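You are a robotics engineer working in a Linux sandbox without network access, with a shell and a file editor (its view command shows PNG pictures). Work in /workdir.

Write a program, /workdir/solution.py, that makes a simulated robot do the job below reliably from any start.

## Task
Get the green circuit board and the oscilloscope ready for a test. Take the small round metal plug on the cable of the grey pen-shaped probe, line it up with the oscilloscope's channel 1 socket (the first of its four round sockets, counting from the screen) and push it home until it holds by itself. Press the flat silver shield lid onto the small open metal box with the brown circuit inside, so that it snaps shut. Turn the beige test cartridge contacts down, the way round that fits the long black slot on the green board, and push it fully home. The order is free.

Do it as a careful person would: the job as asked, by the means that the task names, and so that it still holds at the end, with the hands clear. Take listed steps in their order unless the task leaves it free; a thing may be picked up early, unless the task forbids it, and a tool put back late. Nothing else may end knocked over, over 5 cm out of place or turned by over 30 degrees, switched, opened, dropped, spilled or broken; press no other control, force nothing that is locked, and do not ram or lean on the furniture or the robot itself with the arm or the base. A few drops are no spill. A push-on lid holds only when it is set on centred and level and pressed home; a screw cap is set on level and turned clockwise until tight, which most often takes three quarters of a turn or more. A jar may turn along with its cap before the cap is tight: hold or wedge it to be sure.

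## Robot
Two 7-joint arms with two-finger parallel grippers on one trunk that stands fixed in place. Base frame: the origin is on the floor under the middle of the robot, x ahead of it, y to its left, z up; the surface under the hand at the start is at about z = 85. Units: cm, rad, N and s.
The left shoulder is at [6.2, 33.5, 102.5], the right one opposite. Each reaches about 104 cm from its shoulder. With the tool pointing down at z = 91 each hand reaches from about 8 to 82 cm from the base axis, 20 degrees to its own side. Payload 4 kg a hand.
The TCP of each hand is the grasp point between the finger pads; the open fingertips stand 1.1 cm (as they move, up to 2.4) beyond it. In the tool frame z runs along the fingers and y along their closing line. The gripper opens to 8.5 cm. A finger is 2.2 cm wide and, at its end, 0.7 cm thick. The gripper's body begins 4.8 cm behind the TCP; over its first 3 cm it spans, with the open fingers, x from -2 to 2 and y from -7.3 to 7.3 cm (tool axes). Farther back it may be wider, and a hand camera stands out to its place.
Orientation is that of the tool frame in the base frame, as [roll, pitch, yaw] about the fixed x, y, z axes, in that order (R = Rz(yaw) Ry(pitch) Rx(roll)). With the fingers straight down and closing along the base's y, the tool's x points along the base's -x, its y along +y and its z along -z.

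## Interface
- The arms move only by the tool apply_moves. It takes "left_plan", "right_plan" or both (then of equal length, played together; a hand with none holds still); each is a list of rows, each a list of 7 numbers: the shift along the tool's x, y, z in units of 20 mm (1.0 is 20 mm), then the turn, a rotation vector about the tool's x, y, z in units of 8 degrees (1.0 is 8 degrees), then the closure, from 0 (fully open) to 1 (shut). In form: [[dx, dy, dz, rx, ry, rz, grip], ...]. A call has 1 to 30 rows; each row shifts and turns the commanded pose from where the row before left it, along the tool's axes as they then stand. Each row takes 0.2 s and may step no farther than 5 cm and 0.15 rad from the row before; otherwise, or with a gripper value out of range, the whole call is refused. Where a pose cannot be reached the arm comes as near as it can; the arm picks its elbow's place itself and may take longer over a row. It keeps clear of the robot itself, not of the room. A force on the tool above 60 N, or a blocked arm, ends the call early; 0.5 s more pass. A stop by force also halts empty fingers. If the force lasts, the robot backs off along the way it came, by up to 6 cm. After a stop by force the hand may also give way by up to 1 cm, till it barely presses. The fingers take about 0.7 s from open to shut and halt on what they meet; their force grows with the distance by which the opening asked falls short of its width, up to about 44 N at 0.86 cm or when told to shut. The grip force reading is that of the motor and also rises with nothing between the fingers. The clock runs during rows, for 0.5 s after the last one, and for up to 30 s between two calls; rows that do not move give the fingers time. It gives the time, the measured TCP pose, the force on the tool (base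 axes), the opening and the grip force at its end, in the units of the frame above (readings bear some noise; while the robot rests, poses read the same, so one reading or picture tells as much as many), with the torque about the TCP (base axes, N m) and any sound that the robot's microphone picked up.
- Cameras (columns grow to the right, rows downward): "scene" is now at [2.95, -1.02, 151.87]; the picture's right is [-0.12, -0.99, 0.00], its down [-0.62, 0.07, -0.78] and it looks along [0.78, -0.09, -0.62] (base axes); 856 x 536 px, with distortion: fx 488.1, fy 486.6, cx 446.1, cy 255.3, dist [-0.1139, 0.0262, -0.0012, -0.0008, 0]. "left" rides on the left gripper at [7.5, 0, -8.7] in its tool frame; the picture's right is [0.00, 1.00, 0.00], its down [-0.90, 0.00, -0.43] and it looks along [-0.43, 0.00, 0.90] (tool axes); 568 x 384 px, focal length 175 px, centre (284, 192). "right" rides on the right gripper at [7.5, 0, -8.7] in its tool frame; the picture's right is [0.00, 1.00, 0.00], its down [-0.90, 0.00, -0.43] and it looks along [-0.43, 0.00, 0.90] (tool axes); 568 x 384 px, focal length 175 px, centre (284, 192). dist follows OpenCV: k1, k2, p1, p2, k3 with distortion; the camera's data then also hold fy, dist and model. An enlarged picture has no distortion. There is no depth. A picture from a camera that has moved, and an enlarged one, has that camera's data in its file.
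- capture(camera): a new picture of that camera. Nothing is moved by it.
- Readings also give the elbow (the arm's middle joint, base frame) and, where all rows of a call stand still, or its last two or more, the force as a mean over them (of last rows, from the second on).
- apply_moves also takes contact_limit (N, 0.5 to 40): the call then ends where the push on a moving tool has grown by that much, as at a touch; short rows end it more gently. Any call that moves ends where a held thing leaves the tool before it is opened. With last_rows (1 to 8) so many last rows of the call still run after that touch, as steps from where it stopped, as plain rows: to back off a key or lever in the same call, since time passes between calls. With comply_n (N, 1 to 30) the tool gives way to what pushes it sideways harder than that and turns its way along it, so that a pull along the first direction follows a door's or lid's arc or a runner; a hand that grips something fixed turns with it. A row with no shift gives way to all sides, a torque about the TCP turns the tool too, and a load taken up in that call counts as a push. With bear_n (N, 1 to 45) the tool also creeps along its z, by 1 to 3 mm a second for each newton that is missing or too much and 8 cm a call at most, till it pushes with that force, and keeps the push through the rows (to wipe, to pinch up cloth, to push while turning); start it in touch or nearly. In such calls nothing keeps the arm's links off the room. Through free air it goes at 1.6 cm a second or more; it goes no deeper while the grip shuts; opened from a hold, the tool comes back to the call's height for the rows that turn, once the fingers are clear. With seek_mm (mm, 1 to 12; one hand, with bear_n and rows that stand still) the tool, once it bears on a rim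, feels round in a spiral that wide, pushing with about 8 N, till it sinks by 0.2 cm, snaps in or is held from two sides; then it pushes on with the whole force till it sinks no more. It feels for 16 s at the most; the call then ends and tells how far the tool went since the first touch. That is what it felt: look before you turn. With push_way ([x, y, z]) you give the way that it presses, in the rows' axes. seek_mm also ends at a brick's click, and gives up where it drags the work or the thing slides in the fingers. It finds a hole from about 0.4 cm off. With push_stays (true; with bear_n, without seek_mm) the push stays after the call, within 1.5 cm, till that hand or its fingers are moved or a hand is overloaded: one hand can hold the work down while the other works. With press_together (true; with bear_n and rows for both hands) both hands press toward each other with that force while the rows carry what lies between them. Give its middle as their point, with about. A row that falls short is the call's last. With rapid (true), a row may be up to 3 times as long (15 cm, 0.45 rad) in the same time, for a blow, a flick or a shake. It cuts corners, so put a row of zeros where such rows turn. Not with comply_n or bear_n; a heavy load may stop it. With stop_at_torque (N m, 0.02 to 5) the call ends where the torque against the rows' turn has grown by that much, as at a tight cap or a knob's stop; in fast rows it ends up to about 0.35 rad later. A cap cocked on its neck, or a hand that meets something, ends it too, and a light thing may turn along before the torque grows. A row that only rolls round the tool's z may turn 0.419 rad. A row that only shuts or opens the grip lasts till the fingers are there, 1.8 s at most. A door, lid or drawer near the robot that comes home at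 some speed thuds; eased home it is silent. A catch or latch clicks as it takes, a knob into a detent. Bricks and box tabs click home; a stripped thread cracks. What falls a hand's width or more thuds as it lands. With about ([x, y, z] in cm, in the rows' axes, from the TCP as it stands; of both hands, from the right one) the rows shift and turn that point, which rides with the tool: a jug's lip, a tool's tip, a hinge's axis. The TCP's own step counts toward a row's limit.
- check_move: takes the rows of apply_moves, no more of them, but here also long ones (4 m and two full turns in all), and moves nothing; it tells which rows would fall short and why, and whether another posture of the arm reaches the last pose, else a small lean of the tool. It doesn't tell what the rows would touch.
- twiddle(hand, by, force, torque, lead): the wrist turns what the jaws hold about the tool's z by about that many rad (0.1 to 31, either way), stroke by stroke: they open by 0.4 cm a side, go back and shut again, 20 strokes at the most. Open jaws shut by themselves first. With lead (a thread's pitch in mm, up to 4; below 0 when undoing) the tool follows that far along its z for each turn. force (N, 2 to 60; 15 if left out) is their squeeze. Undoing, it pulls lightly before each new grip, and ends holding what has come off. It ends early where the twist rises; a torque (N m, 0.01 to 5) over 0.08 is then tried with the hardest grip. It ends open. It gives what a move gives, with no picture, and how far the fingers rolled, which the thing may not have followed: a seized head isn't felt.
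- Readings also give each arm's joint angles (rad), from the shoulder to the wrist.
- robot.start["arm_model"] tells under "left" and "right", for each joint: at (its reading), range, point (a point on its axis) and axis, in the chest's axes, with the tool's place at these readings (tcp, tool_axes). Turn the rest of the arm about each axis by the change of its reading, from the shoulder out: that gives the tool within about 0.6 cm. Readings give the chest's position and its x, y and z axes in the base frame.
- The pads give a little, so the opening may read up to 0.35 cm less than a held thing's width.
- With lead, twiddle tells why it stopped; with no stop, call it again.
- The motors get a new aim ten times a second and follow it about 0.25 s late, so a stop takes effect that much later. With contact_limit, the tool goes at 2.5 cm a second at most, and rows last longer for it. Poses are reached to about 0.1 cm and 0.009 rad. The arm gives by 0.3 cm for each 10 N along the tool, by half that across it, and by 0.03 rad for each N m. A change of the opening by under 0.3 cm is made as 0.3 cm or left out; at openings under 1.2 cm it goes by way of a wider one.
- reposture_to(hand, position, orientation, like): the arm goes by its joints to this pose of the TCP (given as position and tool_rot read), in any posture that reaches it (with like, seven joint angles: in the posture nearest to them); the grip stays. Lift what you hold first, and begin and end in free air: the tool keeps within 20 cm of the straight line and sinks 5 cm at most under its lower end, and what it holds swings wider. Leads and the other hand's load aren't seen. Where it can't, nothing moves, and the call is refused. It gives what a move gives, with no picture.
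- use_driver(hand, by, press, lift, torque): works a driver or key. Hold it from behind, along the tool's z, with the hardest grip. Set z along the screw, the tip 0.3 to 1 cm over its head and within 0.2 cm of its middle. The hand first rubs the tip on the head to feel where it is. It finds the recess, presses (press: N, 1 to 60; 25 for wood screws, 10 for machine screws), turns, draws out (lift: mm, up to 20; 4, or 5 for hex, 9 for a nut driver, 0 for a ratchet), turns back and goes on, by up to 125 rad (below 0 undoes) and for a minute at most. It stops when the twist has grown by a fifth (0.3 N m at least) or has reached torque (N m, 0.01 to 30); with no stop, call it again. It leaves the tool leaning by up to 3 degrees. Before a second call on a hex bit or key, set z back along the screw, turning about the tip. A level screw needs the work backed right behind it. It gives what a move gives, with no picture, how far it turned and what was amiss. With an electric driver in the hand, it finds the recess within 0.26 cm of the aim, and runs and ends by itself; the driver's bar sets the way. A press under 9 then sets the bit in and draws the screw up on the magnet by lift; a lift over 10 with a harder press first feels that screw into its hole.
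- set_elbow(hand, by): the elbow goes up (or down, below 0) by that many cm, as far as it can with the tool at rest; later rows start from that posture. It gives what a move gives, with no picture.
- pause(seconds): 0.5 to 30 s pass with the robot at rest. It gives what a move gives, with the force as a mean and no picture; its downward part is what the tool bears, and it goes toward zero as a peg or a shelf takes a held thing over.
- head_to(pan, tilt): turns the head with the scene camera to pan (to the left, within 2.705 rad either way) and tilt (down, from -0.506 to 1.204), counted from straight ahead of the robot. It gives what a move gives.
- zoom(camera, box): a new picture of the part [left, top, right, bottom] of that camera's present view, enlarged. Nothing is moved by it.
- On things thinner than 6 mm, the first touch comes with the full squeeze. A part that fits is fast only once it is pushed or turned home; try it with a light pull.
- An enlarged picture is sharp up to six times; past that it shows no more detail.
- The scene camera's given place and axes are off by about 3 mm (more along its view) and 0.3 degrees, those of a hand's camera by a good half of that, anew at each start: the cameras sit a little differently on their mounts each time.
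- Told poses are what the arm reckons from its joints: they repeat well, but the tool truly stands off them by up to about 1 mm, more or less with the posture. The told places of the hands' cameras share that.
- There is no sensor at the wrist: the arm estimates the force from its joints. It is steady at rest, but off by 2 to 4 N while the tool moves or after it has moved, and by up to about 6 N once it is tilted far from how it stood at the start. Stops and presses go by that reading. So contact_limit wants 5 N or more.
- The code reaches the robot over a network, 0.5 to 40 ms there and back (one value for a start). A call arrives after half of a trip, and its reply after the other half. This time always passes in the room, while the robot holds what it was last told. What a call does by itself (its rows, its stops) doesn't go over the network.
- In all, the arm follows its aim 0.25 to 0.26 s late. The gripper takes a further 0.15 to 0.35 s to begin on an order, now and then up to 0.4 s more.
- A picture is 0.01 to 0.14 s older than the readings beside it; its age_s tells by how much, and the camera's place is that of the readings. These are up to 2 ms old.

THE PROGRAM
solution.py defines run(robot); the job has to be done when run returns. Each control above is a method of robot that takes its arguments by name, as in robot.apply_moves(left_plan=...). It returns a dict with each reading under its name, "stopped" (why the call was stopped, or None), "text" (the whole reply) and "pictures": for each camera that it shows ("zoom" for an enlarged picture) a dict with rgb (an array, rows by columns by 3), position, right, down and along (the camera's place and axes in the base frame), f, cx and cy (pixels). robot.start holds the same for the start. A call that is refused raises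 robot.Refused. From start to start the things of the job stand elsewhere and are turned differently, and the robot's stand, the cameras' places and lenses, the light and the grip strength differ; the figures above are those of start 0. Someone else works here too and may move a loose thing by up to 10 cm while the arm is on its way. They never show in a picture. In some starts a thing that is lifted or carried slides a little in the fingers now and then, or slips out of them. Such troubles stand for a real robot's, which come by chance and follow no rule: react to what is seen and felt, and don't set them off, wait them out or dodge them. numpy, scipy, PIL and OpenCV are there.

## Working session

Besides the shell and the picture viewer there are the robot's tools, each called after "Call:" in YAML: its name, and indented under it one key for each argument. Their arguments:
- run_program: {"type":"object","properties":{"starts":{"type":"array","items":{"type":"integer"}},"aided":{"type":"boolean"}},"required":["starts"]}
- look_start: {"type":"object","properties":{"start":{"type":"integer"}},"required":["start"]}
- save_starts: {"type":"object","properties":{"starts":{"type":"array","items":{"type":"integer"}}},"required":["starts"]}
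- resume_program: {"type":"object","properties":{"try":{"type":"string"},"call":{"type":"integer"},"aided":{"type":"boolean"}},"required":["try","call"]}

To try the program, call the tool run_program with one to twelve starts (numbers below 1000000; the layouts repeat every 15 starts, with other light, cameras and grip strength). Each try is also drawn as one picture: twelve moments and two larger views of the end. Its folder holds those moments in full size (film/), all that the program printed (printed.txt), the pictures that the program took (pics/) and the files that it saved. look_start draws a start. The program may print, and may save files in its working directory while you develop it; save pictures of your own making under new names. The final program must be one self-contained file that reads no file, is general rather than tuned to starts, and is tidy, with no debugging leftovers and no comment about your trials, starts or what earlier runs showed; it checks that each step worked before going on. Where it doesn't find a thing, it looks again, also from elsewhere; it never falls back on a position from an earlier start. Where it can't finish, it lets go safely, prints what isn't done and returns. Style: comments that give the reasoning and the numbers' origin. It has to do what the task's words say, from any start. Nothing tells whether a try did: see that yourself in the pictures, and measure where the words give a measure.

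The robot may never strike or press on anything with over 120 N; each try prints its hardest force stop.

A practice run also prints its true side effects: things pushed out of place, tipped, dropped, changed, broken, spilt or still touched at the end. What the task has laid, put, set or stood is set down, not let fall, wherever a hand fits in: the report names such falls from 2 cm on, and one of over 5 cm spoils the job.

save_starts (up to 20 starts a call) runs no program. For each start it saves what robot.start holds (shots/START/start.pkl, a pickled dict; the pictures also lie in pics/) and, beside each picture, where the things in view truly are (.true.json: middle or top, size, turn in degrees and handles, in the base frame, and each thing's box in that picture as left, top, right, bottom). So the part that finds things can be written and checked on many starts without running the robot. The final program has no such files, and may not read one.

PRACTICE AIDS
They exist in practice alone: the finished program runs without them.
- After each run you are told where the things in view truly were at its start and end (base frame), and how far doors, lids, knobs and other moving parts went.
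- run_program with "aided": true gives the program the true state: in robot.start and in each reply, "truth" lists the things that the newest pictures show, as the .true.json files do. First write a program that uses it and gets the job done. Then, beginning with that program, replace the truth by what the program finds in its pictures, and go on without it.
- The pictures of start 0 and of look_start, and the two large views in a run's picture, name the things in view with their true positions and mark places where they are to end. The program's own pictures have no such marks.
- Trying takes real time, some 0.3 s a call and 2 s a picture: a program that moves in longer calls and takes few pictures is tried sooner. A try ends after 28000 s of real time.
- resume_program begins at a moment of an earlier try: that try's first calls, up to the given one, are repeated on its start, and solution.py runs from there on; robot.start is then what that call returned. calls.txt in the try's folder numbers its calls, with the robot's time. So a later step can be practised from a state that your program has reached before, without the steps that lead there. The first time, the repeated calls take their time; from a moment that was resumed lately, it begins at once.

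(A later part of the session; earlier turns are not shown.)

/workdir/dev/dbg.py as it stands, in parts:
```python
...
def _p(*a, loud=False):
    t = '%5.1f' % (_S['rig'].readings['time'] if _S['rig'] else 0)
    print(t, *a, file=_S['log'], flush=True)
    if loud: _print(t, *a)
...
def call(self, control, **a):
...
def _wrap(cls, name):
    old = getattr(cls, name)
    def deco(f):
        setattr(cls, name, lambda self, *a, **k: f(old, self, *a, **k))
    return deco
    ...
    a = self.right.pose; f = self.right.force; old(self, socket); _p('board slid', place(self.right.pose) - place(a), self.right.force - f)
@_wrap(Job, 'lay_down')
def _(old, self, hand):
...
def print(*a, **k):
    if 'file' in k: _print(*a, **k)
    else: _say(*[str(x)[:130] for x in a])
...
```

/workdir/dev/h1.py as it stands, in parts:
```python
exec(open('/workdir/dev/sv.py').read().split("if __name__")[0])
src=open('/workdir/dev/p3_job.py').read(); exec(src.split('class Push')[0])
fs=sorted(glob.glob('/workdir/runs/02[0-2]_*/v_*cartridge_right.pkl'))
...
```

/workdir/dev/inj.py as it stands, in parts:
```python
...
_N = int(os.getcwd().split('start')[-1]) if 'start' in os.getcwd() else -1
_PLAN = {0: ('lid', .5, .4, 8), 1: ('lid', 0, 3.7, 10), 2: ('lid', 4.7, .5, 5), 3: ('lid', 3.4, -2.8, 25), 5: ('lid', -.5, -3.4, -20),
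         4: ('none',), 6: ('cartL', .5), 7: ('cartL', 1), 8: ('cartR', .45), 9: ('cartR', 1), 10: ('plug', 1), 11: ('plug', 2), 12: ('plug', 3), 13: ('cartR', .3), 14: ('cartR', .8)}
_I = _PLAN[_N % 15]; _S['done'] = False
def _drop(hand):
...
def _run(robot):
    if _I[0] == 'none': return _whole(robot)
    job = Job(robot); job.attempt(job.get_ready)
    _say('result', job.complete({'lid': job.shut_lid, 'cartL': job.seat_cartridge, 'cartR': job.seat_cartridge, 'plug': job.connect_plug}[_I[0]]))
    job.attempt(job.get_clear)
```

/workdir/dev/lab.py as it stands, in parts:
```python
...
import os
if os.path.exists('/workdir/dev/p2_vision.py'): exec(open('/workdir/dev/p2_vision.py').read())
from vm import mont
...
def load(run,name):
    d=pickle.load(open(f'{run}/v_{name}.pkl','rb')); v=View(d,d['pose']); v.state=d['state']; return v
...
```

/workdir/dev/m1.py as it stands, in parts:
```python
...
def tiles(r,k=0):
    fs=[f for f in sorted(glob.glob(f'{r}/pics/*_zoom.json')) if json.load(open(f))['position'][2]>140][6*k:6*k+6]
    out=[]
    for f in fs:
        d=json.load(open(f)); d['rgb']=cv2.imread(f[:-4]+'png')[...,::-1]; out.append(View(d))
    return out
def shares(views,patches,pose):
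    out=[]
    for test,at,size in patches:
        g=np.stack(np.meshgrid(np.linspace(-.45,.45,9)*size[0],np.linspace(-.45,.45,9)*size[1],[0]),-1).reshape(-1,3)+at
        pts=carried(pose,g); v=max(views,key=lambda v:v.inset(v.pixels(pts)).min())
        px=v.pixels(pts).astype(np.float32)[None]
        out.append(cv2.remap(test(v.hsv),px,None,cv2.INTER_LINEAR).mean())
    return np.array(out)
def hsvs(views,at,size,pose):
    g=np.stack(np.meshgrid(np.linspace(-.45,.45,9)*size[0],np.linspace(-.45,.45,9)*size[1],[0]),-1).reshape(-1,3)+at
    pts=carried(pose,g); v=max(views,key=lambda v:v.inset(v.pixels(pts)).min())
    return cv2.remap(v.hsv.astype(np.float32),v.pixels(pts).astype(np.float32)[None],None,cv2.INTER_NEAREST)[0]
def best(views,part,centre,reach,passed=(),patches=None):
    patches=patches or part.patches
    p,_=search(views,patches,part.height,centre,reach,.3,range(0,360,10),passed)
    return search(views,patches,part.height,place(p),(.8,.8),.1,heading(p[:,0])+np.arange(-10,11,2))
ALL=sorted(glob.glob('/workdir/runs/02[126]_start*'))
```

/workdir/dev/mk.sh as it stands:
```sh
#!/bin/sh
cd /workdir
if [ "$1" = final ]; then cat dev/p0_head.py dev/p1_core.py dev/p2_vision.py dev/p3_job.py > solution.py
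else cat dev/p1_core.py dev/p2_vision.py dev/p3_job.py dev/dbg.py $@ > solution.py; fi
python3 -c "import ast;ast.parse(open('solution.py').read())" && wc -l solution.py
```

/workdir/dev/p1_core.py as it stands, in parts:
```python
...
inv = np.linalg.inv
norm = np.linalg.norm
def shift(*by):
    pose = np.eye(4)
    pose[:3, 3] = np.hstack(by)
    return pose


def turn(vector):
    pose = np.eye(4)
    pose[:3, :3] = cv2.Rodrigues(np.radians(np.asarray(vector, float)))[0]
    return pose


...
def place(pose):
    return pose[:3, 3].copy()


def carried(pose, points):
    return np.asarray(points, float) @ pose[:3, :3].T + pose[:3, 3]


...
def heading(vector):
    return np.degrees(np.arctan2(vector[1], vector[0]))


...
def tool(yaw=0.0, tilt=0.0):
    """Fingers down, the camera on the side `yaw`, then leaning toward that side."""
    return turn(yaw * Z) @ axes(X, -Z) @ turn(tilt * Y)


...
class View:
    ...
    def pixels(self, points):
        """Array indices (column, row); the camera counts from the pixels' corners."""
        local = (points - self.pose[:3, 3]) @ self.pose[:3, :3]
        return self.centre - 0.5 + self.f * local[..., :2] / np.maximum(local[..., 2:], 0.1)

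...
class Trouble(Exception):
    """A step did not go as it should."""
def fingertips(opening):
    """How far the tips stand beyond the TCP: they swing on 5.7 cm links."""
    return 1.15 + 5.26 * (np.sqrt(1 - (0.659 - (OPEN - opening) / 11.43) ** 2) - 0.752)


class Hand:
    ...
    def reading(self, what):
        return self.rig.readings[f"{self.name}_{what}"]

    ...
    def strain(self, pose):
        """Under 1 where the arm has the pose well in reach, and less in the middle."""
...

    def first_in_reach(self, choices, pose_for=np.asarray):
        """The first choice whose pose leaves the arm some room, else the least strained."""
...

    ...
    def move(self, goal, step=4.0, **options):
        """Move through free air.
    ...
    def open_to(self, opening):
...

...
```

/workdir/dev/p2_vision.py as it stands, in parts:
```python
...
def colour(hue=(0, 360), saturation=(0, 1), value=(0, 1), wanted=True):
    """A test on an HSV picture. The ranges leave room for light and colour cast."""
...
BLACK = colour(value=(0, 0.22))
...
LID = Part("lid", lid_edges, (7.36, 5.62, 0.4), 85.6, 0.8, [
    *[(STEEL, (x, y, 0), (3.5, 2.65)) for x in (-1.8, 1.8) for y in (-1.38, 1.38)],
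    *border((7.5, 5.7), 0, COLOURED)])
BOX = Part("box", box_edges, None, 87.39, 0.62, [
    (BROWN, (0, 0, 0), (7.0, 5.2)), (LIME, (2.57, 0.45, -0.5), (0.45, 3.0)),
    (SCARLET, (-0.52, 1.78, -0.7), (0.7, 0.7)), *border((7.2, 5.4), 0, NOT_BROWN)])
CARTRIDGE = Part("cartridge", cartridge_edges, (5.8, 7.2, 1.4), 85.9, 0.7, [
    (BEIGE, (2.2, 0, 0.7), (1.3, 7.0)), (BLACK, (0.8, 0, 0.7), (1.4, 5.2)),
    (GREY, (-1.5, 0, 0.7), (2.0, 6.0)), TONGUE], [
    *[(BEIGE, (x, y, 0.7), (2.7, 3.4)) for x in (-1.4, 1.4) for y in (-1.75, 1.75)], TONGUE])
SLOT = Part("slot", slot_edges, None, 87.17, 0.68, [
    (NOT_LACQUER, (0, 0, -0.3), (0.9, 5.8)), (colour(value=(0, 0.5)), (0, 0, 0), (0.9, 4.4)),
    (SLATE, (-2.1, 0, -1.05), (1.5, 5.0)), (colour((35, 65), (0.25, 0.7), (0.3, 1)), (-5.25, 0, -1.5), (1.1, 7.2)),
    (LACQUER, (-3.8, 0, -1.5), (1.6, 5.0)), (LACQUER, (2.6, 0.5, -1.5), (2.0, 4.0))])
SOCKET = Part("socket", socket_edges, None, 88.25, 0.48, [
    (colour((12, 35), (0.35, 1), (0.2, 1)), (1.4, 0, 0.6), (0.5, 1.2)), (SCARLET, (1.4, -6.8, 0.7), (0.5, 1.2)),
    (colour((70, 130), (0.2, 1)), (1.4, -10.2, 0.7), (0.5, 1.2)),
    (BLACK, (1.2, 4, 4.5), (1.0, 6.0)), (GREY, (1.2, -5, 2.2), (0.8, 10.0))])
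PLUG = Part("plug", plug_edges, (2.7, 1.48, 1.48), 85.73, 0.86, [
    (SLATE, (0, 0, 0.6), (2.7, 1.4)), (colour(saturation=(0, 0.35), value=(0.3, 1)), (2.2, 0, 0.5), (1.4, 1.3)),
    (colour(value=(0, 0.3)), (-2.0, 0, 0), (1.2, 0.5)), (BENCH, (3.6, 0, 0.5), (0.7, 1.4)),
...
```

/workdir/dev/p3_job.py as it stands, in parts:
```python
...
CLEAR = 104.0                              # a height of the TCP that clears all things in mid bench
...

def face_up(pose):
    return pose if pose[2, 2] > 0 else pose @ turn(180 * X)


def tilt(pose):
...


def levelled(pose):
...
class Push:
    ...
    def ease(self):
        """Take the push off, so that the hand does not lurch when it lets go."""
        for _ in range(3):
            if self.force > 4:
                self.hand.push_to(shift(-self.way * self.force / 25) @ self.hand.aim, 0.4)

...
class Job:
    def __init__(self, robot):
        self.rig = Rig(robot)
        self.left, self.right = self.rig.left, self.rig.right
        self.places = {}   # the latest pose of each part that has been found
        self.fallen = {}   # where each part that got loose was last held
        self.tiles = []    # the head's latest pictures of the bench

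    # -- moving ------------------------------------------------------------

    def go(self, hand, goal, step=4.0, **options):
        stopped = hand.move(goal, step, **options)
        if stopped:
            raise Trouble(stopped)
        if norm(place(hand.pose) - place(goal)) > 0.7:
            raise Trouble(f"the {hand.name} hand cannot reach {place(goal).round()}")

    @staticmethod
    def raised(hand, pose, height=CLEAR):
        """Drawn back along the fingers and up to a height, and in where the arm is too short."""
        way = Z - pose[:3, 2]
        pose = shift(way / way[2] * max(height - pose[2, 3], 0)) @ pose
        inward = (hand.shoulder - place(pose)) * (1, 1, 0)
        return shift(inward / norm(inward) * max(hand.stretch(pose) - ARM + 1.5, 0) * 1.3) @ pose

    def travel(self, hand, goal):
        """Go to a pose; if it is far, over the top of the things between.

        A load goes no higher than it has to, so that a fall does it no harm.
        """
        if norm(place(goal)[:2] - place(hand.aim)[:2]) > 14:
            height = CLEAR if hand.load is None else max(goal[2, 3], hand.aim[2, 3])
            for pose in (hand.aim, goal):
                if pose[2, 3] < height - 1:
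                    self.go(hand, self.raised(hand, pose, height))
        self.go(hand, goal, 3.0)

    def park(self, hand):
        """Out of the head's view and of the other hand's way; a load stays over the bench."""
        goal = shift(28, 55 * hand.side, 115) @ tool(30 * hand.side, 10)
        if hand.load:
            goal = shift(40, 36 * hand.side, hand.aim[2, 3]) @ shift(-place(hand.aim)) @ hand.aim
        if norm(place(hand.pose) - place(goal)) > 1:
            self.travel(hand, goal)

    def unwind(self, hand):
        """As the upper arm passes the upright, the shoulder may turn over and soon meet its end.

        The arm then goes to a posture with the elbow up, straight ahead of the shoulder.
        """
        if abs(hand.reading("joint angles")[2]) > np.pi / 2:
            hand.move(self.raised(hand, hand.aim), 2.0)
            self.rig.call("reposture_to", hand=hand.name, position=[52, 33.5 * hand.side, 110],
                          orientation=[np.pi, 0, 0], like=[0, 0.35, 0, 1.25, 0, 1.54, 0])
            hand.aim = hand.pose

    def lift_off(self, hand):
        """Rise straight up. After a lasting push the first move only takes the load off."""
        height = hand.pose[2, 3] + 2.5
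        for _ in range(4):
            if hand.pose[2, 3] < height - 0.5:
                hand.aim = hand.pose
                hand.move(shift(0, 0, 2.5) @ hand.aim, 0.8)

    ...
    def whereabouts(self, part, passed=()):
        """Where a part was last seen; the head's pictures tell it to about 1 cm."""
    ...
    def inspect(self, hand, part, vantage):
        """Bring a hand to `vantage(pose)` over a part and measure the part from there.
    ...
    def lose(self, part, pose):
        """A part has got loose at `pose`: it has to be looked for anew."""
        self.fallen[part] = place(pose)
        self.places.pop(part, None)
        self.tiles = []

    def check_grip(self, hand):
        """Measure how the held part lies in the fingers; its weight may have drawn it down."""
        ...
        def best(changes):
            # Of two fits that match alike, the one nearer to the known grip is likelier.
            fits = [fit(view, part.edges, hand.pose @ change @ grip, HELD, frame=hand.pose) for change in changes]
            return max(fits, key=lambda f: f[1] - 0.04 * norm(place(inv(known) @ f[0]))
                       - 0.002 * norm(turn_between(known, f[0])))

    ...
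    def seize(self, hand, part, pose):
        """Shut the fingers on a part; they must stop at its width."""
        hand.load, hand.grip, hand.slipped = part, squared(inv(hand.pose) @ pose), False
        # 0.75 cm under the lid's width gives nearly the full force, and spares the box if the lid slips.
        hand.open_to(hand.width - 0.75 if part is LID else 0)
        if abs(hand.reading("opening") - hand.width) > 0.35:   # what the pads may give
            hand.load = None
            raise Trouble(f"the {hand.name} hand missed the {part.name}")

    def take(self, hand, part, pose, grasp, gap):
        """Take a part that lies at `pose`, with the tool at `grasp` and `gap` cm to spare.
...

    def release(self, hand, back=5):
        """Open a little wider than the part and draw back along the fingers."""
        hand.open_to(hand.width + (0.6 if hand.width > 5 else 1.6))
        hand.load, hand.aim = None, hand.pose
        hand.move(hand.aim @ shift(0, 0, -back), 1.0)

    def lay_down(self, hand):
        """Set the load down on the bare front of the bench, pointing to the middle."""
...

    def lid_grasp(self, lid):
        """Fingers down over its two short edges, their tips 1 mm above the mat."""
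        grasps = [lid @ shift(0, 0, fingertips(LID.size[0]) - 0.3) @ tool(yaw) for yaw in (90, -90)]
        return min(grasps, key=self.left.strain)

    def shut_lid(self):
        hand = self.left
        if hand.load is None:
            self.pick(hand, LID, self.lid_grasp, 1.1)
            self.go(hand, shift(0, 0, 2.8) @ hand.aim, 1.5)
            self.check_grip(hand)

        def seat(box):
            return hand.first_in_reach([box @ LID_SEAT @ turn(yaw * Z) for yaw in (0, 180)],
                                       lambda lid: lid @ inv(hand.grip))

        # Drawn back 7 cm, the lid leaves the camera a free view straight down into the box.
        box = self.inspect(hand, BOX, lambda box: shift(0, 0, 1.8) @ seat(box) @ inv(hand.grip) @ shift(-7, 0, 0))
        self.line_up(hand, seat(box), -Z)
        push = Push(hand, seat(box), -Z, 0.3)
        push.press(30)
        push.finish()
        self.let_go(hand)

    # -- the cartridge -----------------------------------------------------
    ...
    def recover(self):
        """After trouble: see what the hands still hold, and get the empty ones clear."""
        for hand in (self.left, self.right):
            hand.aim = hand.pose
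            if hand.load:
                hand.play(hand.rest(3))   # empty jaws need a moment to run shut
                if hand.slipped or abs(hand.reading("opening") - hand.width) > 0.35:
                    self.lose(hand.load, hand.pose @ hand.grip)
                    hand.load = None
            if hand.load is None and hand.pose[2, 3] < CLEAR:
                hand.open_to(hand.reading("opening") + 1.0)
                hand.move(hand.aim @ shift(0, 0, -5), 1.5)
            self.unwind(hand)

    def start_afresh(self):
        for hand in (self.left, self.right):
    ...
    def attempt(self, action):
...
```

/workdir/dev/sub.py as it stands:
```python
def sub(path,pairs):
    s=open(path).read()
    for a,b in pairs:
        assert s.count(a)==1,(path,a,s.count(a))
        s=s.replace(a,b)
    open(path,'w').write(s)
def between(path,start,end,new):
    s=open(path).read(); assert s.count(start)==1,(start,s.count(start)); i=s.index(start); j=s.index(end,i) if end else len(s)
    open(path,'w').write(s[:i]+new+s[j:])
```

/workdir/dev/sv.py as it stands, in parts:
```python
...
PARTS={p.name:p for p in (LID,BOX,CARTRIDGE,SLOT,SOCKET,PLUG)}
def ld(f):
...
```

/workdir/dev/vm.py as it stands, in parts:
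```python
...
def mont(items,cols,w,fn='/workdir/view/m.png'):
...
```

```bash
cd /workdir/runs; python3 - <<'E'
exec(open('/workdir/dev/sub.py').read())
sub('/workdir/dev/p2_vision.py',[('85.73, 0.86, [','85.73, 0.82, ['),('colour(saturation=(0, 0.35), value=(0.3, 1)), (2.2, 0, 0.5)','colour(saturation=(0, 0.42), value=(0.2, 1)), (2.2, 0, 0.5)')])
E
cat > ../dev/m4.py <<'E'
exec(open('/workdir/dev/m1.py').read())
np.set_printoptions(precision=2)
out=[]
for r in ALL:
    fs=sorted(glob.glob(r+'/v_*wide_socket*'))
    if not fs: continue
    v=ld(fs[0]); p,s=best([v],SOCKET,v.d['centre'],(11,11)); f,t=best([v],SOCKET,v.d['centre'],(11,11),[place(p)])
    print(r[-11:],'hand %.2f/%.2f'%(s,t),shares([v],SOCKET.patches,p),np.median(hsvs([v],*SOCKET.patches[0][1:],p),0),np.median(hsvs([v],*SOCKET.patches[1][1:],p),0),np.median(hsvs([v],*SOCKET.patches[2][1:],p),0),np.median(hsvs([v],*SOCKET.patches[3][1:],p),0)[2:],np.median(hsvs([v],*SOCKET.patches[4][1:],p),0)[1:])
    if s<.62:
        im=v.rgb.astype(np.uint8).copy()
        for _,at,size in SOCKET.patches:
            c=carried(p,np.array(at)+np.array([[1,1,0],[1,-1,0],[-1,-1,0],[-1,1,0]])*np.r_[size,0]/2); cv2.polylines(im,[v.pixels(c).astype(np.int32)],True,(255,0,255))
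        out.append((r[-11:],im))
mont(out[:2],2,800)
E
python3 ../dev/m4.py | sort -k3 | head -12
```

```text
022_start51 hand 0.53/0.17 [0.42 0.51 0.47 0.45 1.  ] [20.06  0.24  0.44] [351.4    0.35   0.46] [100.69   0.18   0.46] [0.23] [0.06 0.71]
026_start83 hand 0.55/0.13 [0.42 0.28 0.51 1.   0.87] [18.28  0.33  0.27] [30.94  0.28  0.23] [91.87  0.21  0.26] [0.13] [0.08 0.37]
026_start88 hand 0.55/0.13 [0.42 0.32 0.49 0.91 0.99] [17.3   0.34  0.39] [348.02   0.3    0.35] [111.05   0.21   0.37] [0.21] [0.14 0.64]
022_start50 hand 0.60/0.13 [0.46 0.39 0.5  1.   0.92] [17.34  0.34  0.3 ] [345.91   0.28   0.25] [94.95  0.23  0.27] [0.16] [0.12 0.43]
022_start47 hand 0.61/0.13 [0.47 0.35 0.55 0.95 0.91] [23.38  0.33  0.35] [343.19   0.25   0.29] [112.72   0.25   0.35] [0.2] [0.18 0.58]
022_start59 hand 0.64/0.14 [0.51 0.43 0.59 0.83 1.  ] [22.03  0.36  0.42] [343.95   0.32   0.37] [96.13  0.26  0.4 ] [0.21] [0.09 0.66]
026_start81 hand 0.65/0.13 [0.46 0.5  0.55 1.   0.95] [19.34  0.35  0.25] [350.7    0.34   0.25] [97.88  0.24  0.26] [0.13] [0.12 0.45]
021_start38 hand 0.65/0.14 [0.55 0.39 0.6  1.   0.88] [21.35  0.38  0.28] [286.61   0.31   0.23] [92.68  0.25  0.25] [0.13] [0.09 0.4 ]
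026_start75 hand 0.68/0.13 [0.56 0.43 0.6  1.   0.99] [20.53  0.46  0.27] [347.67   0.31   0.28] [91.96  0.27  0.29] [0.14] [0.07 0.47]
026_start80 hand 0.68/0.13 [0.66 0.48 0.58 1.   0.88] [18.94  0.48  0.28] [13.51  0.34  0.23] [77.67  0.24  0.24] [0.12] [0.06 0.38]
022_start49 hand 0.68/0.14 [0.53 0.49 0.62 1.   0.99] [21.13  0.38  0.32] [346.73   0.29   0.29] [97.51  0.27  0.3 ] [0.11] [0.05 0.47]
022_start48 hand 0.69/0.14 [0.59 0.45 0.57 1.   1.  ] [19.35  0.41  0.32] [344.94   0.29   0.29] [95.45  0.22  0.29] [0.15] [0.06 0.49]
```

View /workdir/view/m.png

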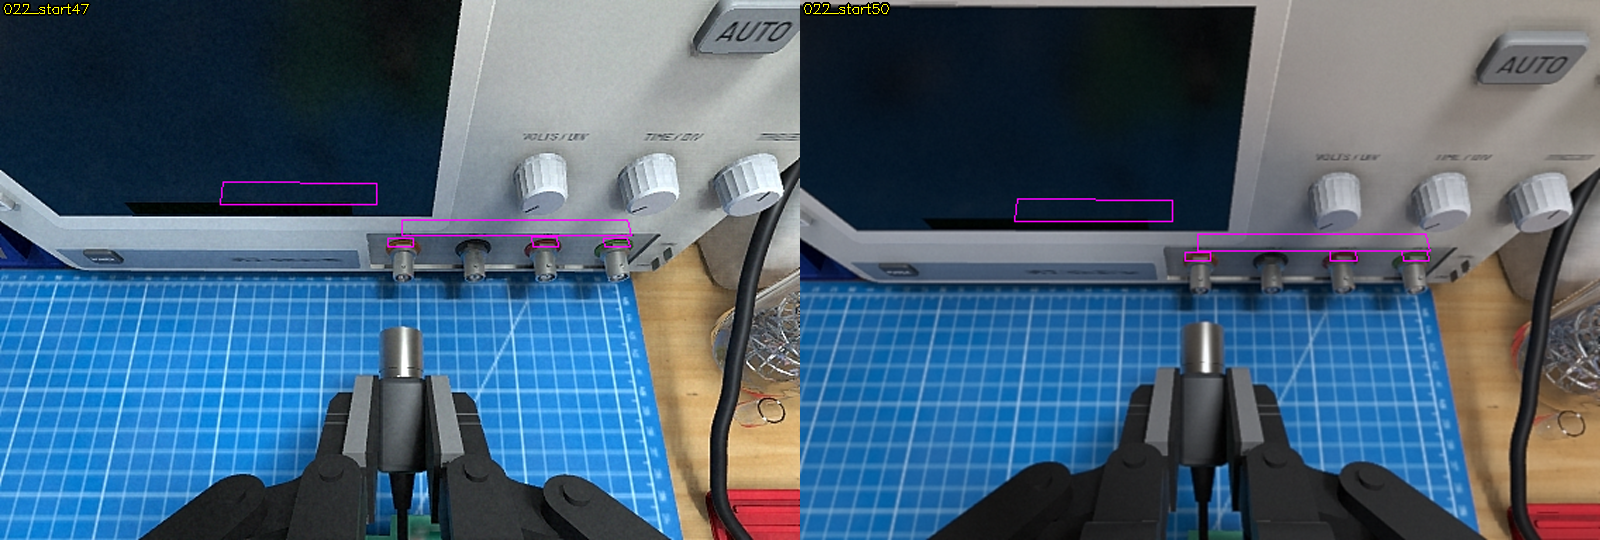

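```bash
cd /workdir/runs; python3 - <<'E'
exec(open('/workdir/dev/sub.py').read())
sub('/workdir/dev/p2_vision.py',[('88.25, 0.48, [','88.25, 0.33, ['),('(BLACK, (1.2, 4, 4.5), (1.0, 6.0))','(colour(value=(0, 0.33)), (1.2, 4, 4.5), (1.0, 6.0))')])
E
cat > ../dev/m5.py <<'E'
exec(open('/workdir/dev/m1.py').read())
np.set_printoptions(precision=2)
R={}
for r in ALL:
    T=tiles(r)
    for part in (LID,BOX,CARTRIDGE,SLOT,SOCKET):
        fs=sorted(glob.glob(r+'/v_*wide_'+part.name+'*'))
        if not fs: continue
        v=ld(fs[0]); p,s=best([v],part,v.d['centre'],(11,11)); f,t=best([v],part,v.d['centre'],(11,11),[place(p)])
        hp,hs=best(T,part,v.d['centre'],(2,2))
        R.setdefault(part.name,[]).append((s,t,hs,*shares([v],part.patches,p),*shares(T,part.patches,hp)))
for k,a in R.items():
    a=np.array(a); n=(a.shape[1]-3)//2; print(k,PARTS[k].least,'hand true',np.sort(a[:,0])[:3],'false',np.sort(a[:,1])[-2:],'head',np.sort(a[:,2])[:3]); print('   hand min',np.sort(a[:,3:3+n],0)[0],'med',np.median(a[:,3:3+n],0)); print('   head min',np.sort(a[:,3+n:],0)[0],'med',np.median(a[:,3+n:],0))
E
python3 ../dev/m5.py
```

```text
lid 0.8 hand true [0.99 0.99 1.  ] false [0.66 0.66] head [0.91 0.92 0.95]
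   hand min [1.   1.   0.99 1.   1.   1.   0.99 0.99] med [1. 1. 1. 1. 1. 1. 1. 1.]
   head min [1.   0.93 0.99 0.79 1.   1.   0.68 0.98] med [1. 1. 1. 1. 1. 1. 1. 1.]
box 0.62 hand true [0.33 0.85 0.87] false [0.4  0.41] head [0.8  0.81 0.82]
   hand min [0.08 0.   0.79 0.85 1.   0.76 0.88] med [0.59 0.99 0.85 1.   1.   1.   1.  ]
   head min [0.31 0.78 0.69 1.   1.   0.99 0.95] med [0.38 0.97 0.9  1.   1.   1.   1.  ]
cartridge 0.7 hand true [0.9  0.91 0.91] false [0.59 0.6 ] head [0.86 0.88 0.88]
   hand min [0.88 0.85 0.99 0.89] med [0.89 0.91 1.   0.96]
   head min [0.89 0.66 0.91 0.95] med [0.97 0.81 1.   0.99]
slot 0.68 hand true [0.86 0.87 0.87] false [0.77 0.79] head [0.82 0.84 0.85]
   hand min [0.86 1.   0.79 0.74 0.76 0.6 ] med [0.95 1.   0.9  0.87 0.93 0.77]
   head min [0.82 0.99 0.76 0.81 0.75 0.58] med [0.97 1.   0.9  0.93 0.83 0.66]
socket 0.33 hand true [0.55 0.57 0.6 ] false [0.19 0.21] head [0.78 0.79 0.79]
   hand min [0.42 0.28 0.49 1.   0.87] med [0.61 0.51 0.62 1.   1.  ]
   head min [0.74 0.6  0.73 1.   1.  ] med [0.83 0.72 0.83 1.   1.  ]
```

```bash
cd /workdir; sed -n '/^116.6/,/^151.8 DONE/p' runs/026_start79/log.txt | cut -c1-150; echo; for s in 75 76 77; do sed -n '/lined up lid/,/DONE lid/p' runs/026_start$s/log.txt | cut -c1-150; done; grep -c "pop" runs/02[126]*/log.txt | grep -v ":0"
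```

```text
116.6 lined up lid call 79 [ 0.   -0.02  0.37 -0.11 -0.19  0.27] twist -59 strain 0.34 lean 1 q7 35
118.0    push d 0.08 [-0.01 -0.06 -0.08  0.   -0.12  0.27] F [ 0.2 -0.8  1.7] left F 
119.3    push d 0.12 [-0.   -0.04 -0.12  0.23 -0.01  0.32] F [-0.5 -0.8  6.9] left F 
120.6    push d 0.15 [ 0.04 -0.05 -0.15  0.12  0.17  0.26] F [-1.6  0.6 14.2] left F 
121.9    push d 0.18 [ 0.05 -0.08 -0.18  0.06 -0.12  0.33] F [-1.9  0.8 19.4] left F 
123.2   call 84   ['heard: snap']
123.2    push d 0.55 [ 0.03 -0.12 -0.55 -0.11 -0.23  0.16] F [-2.9  0.7 20.2] left F 
124.5    push d 0.54 [ 0.04 -0.12 -0.54 -0.11 -0.41  0.16] F [-0.8 -2.6  7.1] left F 
125.4   call 86   ['heard: pop']
125.4    push d 0.43 [ 0.07 -0.02 -0.43  0.   -0.19  0.27] F [ 0.4 -2.2  3.8] left F 
126.6    push d 0.06 [ 0.01 -0.05 -0.06  0.12  0.11  0.32] F [ 0.2 -1.6  0.7] left F 
127.7    push d -0.42 [ 0.05  0.02  0.42  0.   -0.    0.32] F [-0.6 -1.7  0.4] left F 
128.8    push d -0.98 [ 0.04  0.02  0.98  0.   -0.    0.32] F [-1.1 -1.6  0. ] left F 
129.9    push d -1.46 [ 0.01  0.03  1.46  0.   -0.    0.32] F [-0.9 -1.5 -0.1] left F 
129.9 #90 Trouble: the lid did not snap home.
132.3 locate box v16 [47.56  6.4  87.39 -2.    1.  ] [0.88]
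132.3 measure box v17 [47.56  6.41 87.41 -2.3   0.  ] match [0.91]
134.3 SLID left lid v18 [-0.03 -0.02 -0.25] [-0.41 -0.84  0.71] match 0.70 71 open 7.36
144.3 lined up lid call 99 [ 0.    0.01  0.34  0.16  0.15 -0.07] twist -59 strain 0.34 lean 2 q7 35
145.6    push d -0.08 [ 0.02 -0.01  0.08  0.04  0.27 -0.19] F [-0.4  0.7  3.3] left F 
146.9    push d -0.03 [ 0.03 -0.01  0.03  0.16  0.56 -0.2 ] F [-1.   1.7  9.5] left F 
148.2   call 102   ['heard: snap']
148.2    push d 0.34 [ 0.05 -0.06 -0.34  0.27 -0.54 -0.05] F [-1.7  1.8  9.2] left F 
149.2    push d 0.27 [ 0.07 -0.05 -0.27  0.04 -0.31 -0.06] F [-0.2  0.6  3.1] left F 
151.8 DONE lid call 106 by sight moved [ 0.01 -0.03  0.01  0.14  0.44  0.35] match 0.83 at [47.64  6.33 87.6 ]

 71.8 lined up lid call 57 [-0.06  0.06  0.32 -0.23 -0.19 -0.02] twist -81 strain 0.46 lean 0 q7 81
 73.2    push d 0.04 [-0.06  0.05 -0.04 -0.23 -0.12 -0.02] F [ 0.5  1.2 -0.3] left F 
 74.5    push d 0.11 [-0.    0.02 -0.11 -0.12 -0.19 -0.02] F [-0.6  0.9  4.7] left F 
 75.8    push d 0.14 [ 0.03  0.   -0.14  0.28 -0.19  0.1 ] F [-2.6  2.1 11.6] left F 
 77.1   call 61   ['heard: snap']
 77.1    push d 0.24 [-0.01  0.02 -0.24  0.17 -0.19  0.1 ] F [-4.7  0.7 16.4] left F 
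 78.2    push d 0.24 [-0.01  0.01 -0.24  0.17 -0.07  0.1 ] F [-1.8  0.6  6.8] left F 
 79.2    push d 0.24 [-0.01  0.02 -0.24  0.17 -0.07  0.1 ] F [-0.3  0.6  2.4] left F 
 81.9 DONE lid call 66 by sight moved [-0.01  0.02  0.03 -0.08  0.04 -0.12] match 0.99 at [58.4  32.89 87.59]
 58.8 lined up lid call 42 [ 0.02 -0.04  0.32  0.07 -0.02 -0.19] twist 152 strain 0.87 lean 0 q7 -116
 60.1    push d 0.08 [-0.02 -0.01 -0.08  0.07 -0.02 -0.19] F [-0.1  0.2  0.9] left F 
 61.4    push d 0.18 [-0.03  0.01 -0.18  0.19 -0.02 -0.19] F [-1.4  0.4  7.2] left F 
 62.7   call 45   ['heard: snap']
 62.7    push d 0.30 [-0.06  0.03 -0.3   0.19 -0.02 -0.19] F [-1.5  1.3 11.4] left F 
 63.8    push d 0.29 [-0.05  0.04 -0.29  0.19 -0.02 -0.19] F [0.9 2.2 3.9] left F 
 66.6 DONE lid call 49 by sight moved [ 0.02 -0.01  0.03 -0.04 -0.14  0.04] match 1.00 at [52.56 31.55 87.62]
 58.2 lined up lid call 42 [ 0.01 -0.01  0.26  0.24  0.24  0.07] twist -84 strain 0.48 lean 0 q7 77
 59.5    push d 0.09 [ 0.01 -0.   -0.09  0.24  0.24  0.07] F [-0.2  0.2  0.7] left F 
 60.9    push d 0.15 [ 0.05  0.01 -0.15  0.25 -0.11  0.07] F [-1.5  0.3  5.1] left F 
 62.2    push d 0.17 [ 0.07  0.   -0.17  0.19 -0.22 -0.04] F [-3.6  0.7 11.3] left F 
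 63.6   call 46   ['heard: snap']
 63.6    push d 0.27 [ 0.03  0.01 -0.27  0.19 -0.22 -0.04] F [-5.8  0.9 14.5] left F 
 64.7    push d 0.27 [ 0.03  0.   -0.27  0.19 -0.22 -0.04] F [-2.3  0.4  6.4] left F 
 65.6    push d 0.25 [ 0.04  0.   -0.25  0.19  0.01  0.07] F [-0.7  0.1  2.9] left F 
 68.1 DONE lid call 51 by sight moved [-0.02 -0.01 -0.01 -0.06  0.22  0.14] match 0.99 at [63.51 29.73 87.57]
runs/022_start34/log.txt:1
runs/026_start79/log.txt:1
```

```bash
cd /workdir; python3 - <<'E'
import json,glob
for n in range(15):
    d={}
    for f in glob.glob(f'shots/{n}/pics/*.true.json'):
        for t in json.load(open(f))['things']: d[t['name']]=t
    print(n,d['modulator box']['centre'],d['modulator box']['yaw'],'board',d['circuit board']['centre'][:2],'plug y',d['probe plug']['centre'][1])
E
cp dev/p3_job.py dev/p3_job_v5.py
python3 - <<'E'
exec(open('/workdir/dev/sub.py').read())
P='/workdir/dev/p3_job.py'
sub(P,[
('''        """Take the push off, so that the hand does not lurch when it lets go."""
        for _ in range(3):
            if self.force > 4:
''','''        """Take most of the push off, lest the hand lurch as it lets go, but never pull.

        The force may read up to 6 N too high.
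        """
        for _ in range(3):
            if self.force > 8:
'''),
('''        A load goes no higher than it has to, so that a fall does it no harm.
        """
''','''        A load goes no higher than it has to, so that a fall does it no harm.
        """
        if hand.reading("joint angles")[1] < 0:
            self.unfold(hand)
'''),
('''        goal = shift(28, 55 * hand.side, 115) @ tool(30 * hand.side, 10)
        if hand.load:
            goal = shift(40, 36 * hand.side, hand.aim[2, 3]) @ shift(-place(hand.aim)) @ hand.aim
        if norm(place(hand.pose) - place(goal)) > 1:
            self.travel(hand, goal)
''','''        goal = shift(28, 55 * hand.side, 115) @ tool(30 * hand.side, 10)
        if hand.load:
            self.travel(hand, over(hand.aim, 40, 36 * hand.side))
        elif norm(place(hand.pose) - place(goal)) > 1:
            if hand.aim[2, 3] < CLEAR - 1:
                self.go(hand, self.raised(hand, hand.aim))
            hand.move(goal, 3.0)
'''),
('''def face_up(pose):''','''def over(pose, x, y):
    """The same pose over another place of the bench."""
    return shift(x - pose[0, 3], y - pose[1, 3], 0) @ pose


def face_up(pose):'''),
('''            self.unwind(hand)

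''','''
'''),
('''        """A part has got loose at `pose`: it has to be looked for anew."""
        self.fallen[part] = place(pose)
        self.places.pop(part, None)
        self.tiles = []
''','''        """A part has got loose at `pose`: the search for it begins under that place."""
        self.fallen[part] = place(pose)
        self.places[part] = shift(place(pose)[:2], part.height) @ turn(heading(pose[:, 0]) * Z)
'''),
('''f[1] - 0.04 * norm(place(inv(known) @ f[0]))''','''f[1] - 0.1 * norm(place(inv(known) @ f[0]))'''),
('''            hand.load = None
            raise Trouble(f"the {hand.name} hand missed''','''            hand.load = None
            self.misses += 1
            raise Trouble(f"the {hand.name} hand missed'''),
('''        self.tiles = []    # the head's latest pictures of the bench
''','''        self.tiles = []    # the head's latest pictures of the bench
        self.misses = 0    # how often the fingers have shut without the part
'''),
])
between(P,'    def unwind(self, hand):','    def lift_off','''    def unfold(self, hand):
        """Bring an upper arm that leans back over the upright by its joints.

        On a straight line the shoulder might turn over there, and soon meet its end.
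        The joint angles are those of the arm model with the elbow up, straight ahead.
        """
        if hand.aim[2, 3] < CLEAR - 1:
            hand.move(self.raised(hand, hand.aim), 2.0)
        self.rig.call("reposture_to", hand=hand.name, position=[52, 33.5 * hand.side, 110],
                      orientation=[np.pi, 0, 0], like=[0, 0.35, 0, 1.25, 0, 1.54, 0])
        hand.aim = hand.pose

''')
between(P,'    @staticmethod\n    def rescue_grasp','    def release(','''    @staticmethod
    def rescue_grasp(hand, part, pose):
        """By its sides, as steeply as the arm reaches, and with the camera never low."""
        grasps = [face_up(pose) @ shift(0, 0, -0.3) @ tool(yaw, lean) @ shift(0, 0, -fingertips(part.size[1]))
                  for lean in range(0, 61, 5) for yaw in (0, 180)]
        return hand.first_in_reach(sorted((g for g in grasps if g[2, 0] > -0.15), key=tilt))

    def pick(self, hand, part, grasp, gap):
        """Find a part and take it; `grasp(pose)` gives the tool's pose for it.

        One that has fallen awkwardly is first taken from above and laid straight.
        """
        back = shift(-2, 0, -8)
        hand.open_to(max(part.size[:2]) + gap)
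        if part in self.fallen and part is not LID:
            pose = self.inspect(hand, part, lambda pose: self.rescue_grasp(hand, part, pose) @ back)
            if tilt(pose) > 8 or tilt(grasp(pose)) > 40 or hand.strain(grasp(pose)) > 0.95:
                self.take(hand, part, pose, self.rescue_grasp(hand, part, pose), max(gap, 1.1))
                self.lay_down(hand)
        pose = self.inspect(hand, part, lambda pose: grasp(pose) @ back)
        self.take(hand, part, pose, grasp(pose), gap)

''')
between(P,'    def lid_grasp(self, lid):','        def seat(box):','''    def lid_grasp(self, lid):
        """Square over its short edges, the fingertips 1 mm above its rim.

        The long edges serve where they lie more alike in height, and by turns
        after a miss, for something may lie in a finger's way.
        """
        across = (abs(lid[2, 0]) > abs(lid[2, 1]) + 0.1) != self.misses % 2
        above = lid @ shift(0, 0, fingertips(LID.size[int(across)]) - 0.3)
        return min((above @ tool(yaw + 90 * across) for yaw in (90, -90)), key=self.left.strain)

    def shut_lid(self):
        hand = self.left
        if hand.load is None:
            self.pick(hand, LID, self.lid_grasp, 1.1)
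            lid = levelled(hand.aim @ hand.grip)
            self.go(hand, shift(0, 0, max(89.4 - lid[2, 3], 1.5)) @ lid @ inv(hand.grip), 1.5)
            self.check_grip(hand)
            # A long way leads along the bare front of the bench, where a fall would hit nothing.
            start, end = hand.aim[1, 3], self.whereabouts(BOX)[1, 3]
            if start - end > 18:
                for y in (start, end + 8):
                    self.go(hand, over(hand.aim, 42, y), 3.0)

''')
E
sed -n '/def shut_lid/,/-- the cartridge/p' dev/p3_job.py
```

```text
0 [64.5, 37.0, 86.4] -173.0 board [57.8, 4.2] plug y -54.0
1 [52.3, 31.7, 86.4] 60.0 board [66.7, 5.6] plug y -54.0
2 [63.5, 29.4, 86.4] -178.0 board [66.7, 0.6] plug y -59.0
3 [48.9, 9.5, 86.4] 100.0 board [66.7, 5.6] plug y -54.0
4 [47.4, 6.1, 86.4] 178.0 board [75.7, 7.9] plug y -54.0
5 [64.0, 28.6, 86.4] 46.0 board [66.7, 0.6] plug y -59.0
6 [63.5, 26.3, 86.4] 177.0 board [66.7, 5.6] plug y -54.0
7 [51.4, 37.1, 86.4] -51.0 board [66.7, 5.6] plug y -54.0
8 [47.7, 23.2, 86.4] 67.0 board [66.7, -4.4] plug y -64.0
9 [65.1, 37.3, 86.4] -142.0 board [66.7, 5.6] plug y -54.0
10 [63.7, 36.0, 86.4] 104.0 board [66.7, 10.6] plug y -49.0
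11 [52.2, 29.8, 86.4] 14.0 board [69.8, 8.7] plug y -49.0
12 [56.5, 33.9, 86.4] -31.0 board [66.7, 5.6] plug y -54.0
13 [59.2, 32.5, 86.4] -175.0 board [71.4, 6.0] plug y -54.0
14 [60.0, 27.6, 86.4] -25.0 board [69.1, 4.2] plug y -54.0
    def shut_lid(self):
        hand = self.left
        if hand.load is None:
            self.pick(hand, LID, self.lid_grasp, 1.1)
            lid = levelled(hand.aim @ hand.grip)
            self.go(hand, shift(0, 0, max(89.4 - lid[2, 3], 1.5)) @ lid @ inv(hand.grip), 1.5)
            self.check_grip(hand)
            # A long way leads along the bare front of the bench, where a fall would hit nothing.
            start, end = hand.aim[1, 3], self.whereabouts(BOX)[1, 3]
            if start - end > 18:
                for y in (start, end + 8):
                    self.go(hand, over(hand.aim, 42, y), 3.0)

        def seat(box):
            return hand.first_in_reach([box @ LID_SEAT @ turn(yaw * Z) for yaw in (0, 180)],
                                       lambda lid: lid @ inv(hand.grip))

        # Drawn back 7 cm, the lid leaves the camera a free view straight down into the box.
        box = self.inspect(hand, BOX, lambda box: shift(0, 0, 1.8) @ seat(box) @ inv(hand.grip) @ shift(-7, 0, 0))
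        self.line_up(hand, seat(box), -Z)
        push = Push(hand, seat(box), -Z, 0.3)
        push.press(30)
        push.finish()
        self.let_go(hand)

    # -- the cartridge -----------------------------------------------------
```

```bash
cd /workdir; python3 - <<'E'
exec(open('/workdir/dev/sub.py').read())
P='/workdir/dev/p3_job.py'
sub(P,[
('''        after a miss, for something may lie in a finger's way.
''','''        after a miss, for something may lie in a finger's way. Over a lid that
        leans, the camera keeps to the high side.
'''),
('''        return min((above @ tool(yaw + 90 * across) for yaw in (90, -90)), key=self.left.strain)
''','''        grasps = [above @ tool(yaw + 90 * across) for yaw in (90, -90)]
        return self.left.first_in_reach(sorted(grasps, key=lambda g: (g[2, 0] < -0.15, self.left.strain(g))))
'''),
])
sub('/workdir/dev/dbg.py',[('''@_wrap(Job, 'lay_down')''','''@_wrap(Job, 'unfold')
def _(old, self, hand):
    q = np.degrees(hand.reading('joint angles')).round(); t = self.rig.readings['time']; old(self, hand)
    _p('unfold', hand.name, q, np.degrees(hand.reading('joint angles')).round(), '%.1f s' % (self.rig.readings['time'] - t))
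@_wrap(Job, 'lay_down')''')])
s=open('/workdir/dev/inj.py').read()
i=s.index('_PLAN = {'); j=s.index('_I = _PLAN')
s=s[:i]+"""_PLAN = {0: ('lid', 4.7, .5, 5), 1: ('lid', -4.6, 1, -10), 2: ('lid', 0, 4.2, 0), 3: ('lid', 0, -3.3, 15), 4: ('lid', 5.5, 0, 0), 5: ('lid', -3.5, 3.2, 40),
         6: ('lid', 0, -7, 0), 7: ('lid', 1.5, -1, 20), 8: ('lid', -4, 0, 60), 9: ('lid', 0, 5, 10), 10: ('lid', 6, 0, 0), 11: ('lid', 0, 7, 0), 12: ('lid', 2, 3, -30), 13: ('lid', 0, -4.6, 0), 14: ('lid', 0, 0, 0)}
"""+s[j:]
s=s.replace("    job = Job(robot); job.attempt(job.get_ready)","    job = Job(robot); job.misses = int(_N % 15 in (7, 11)); job.attempt(job.get_ready)")
open('/workdir/dev/inj2.py','w').write(s)
E
sh dev/mk.sh dev/inj2.py
```

```text
1365 solution.py
```

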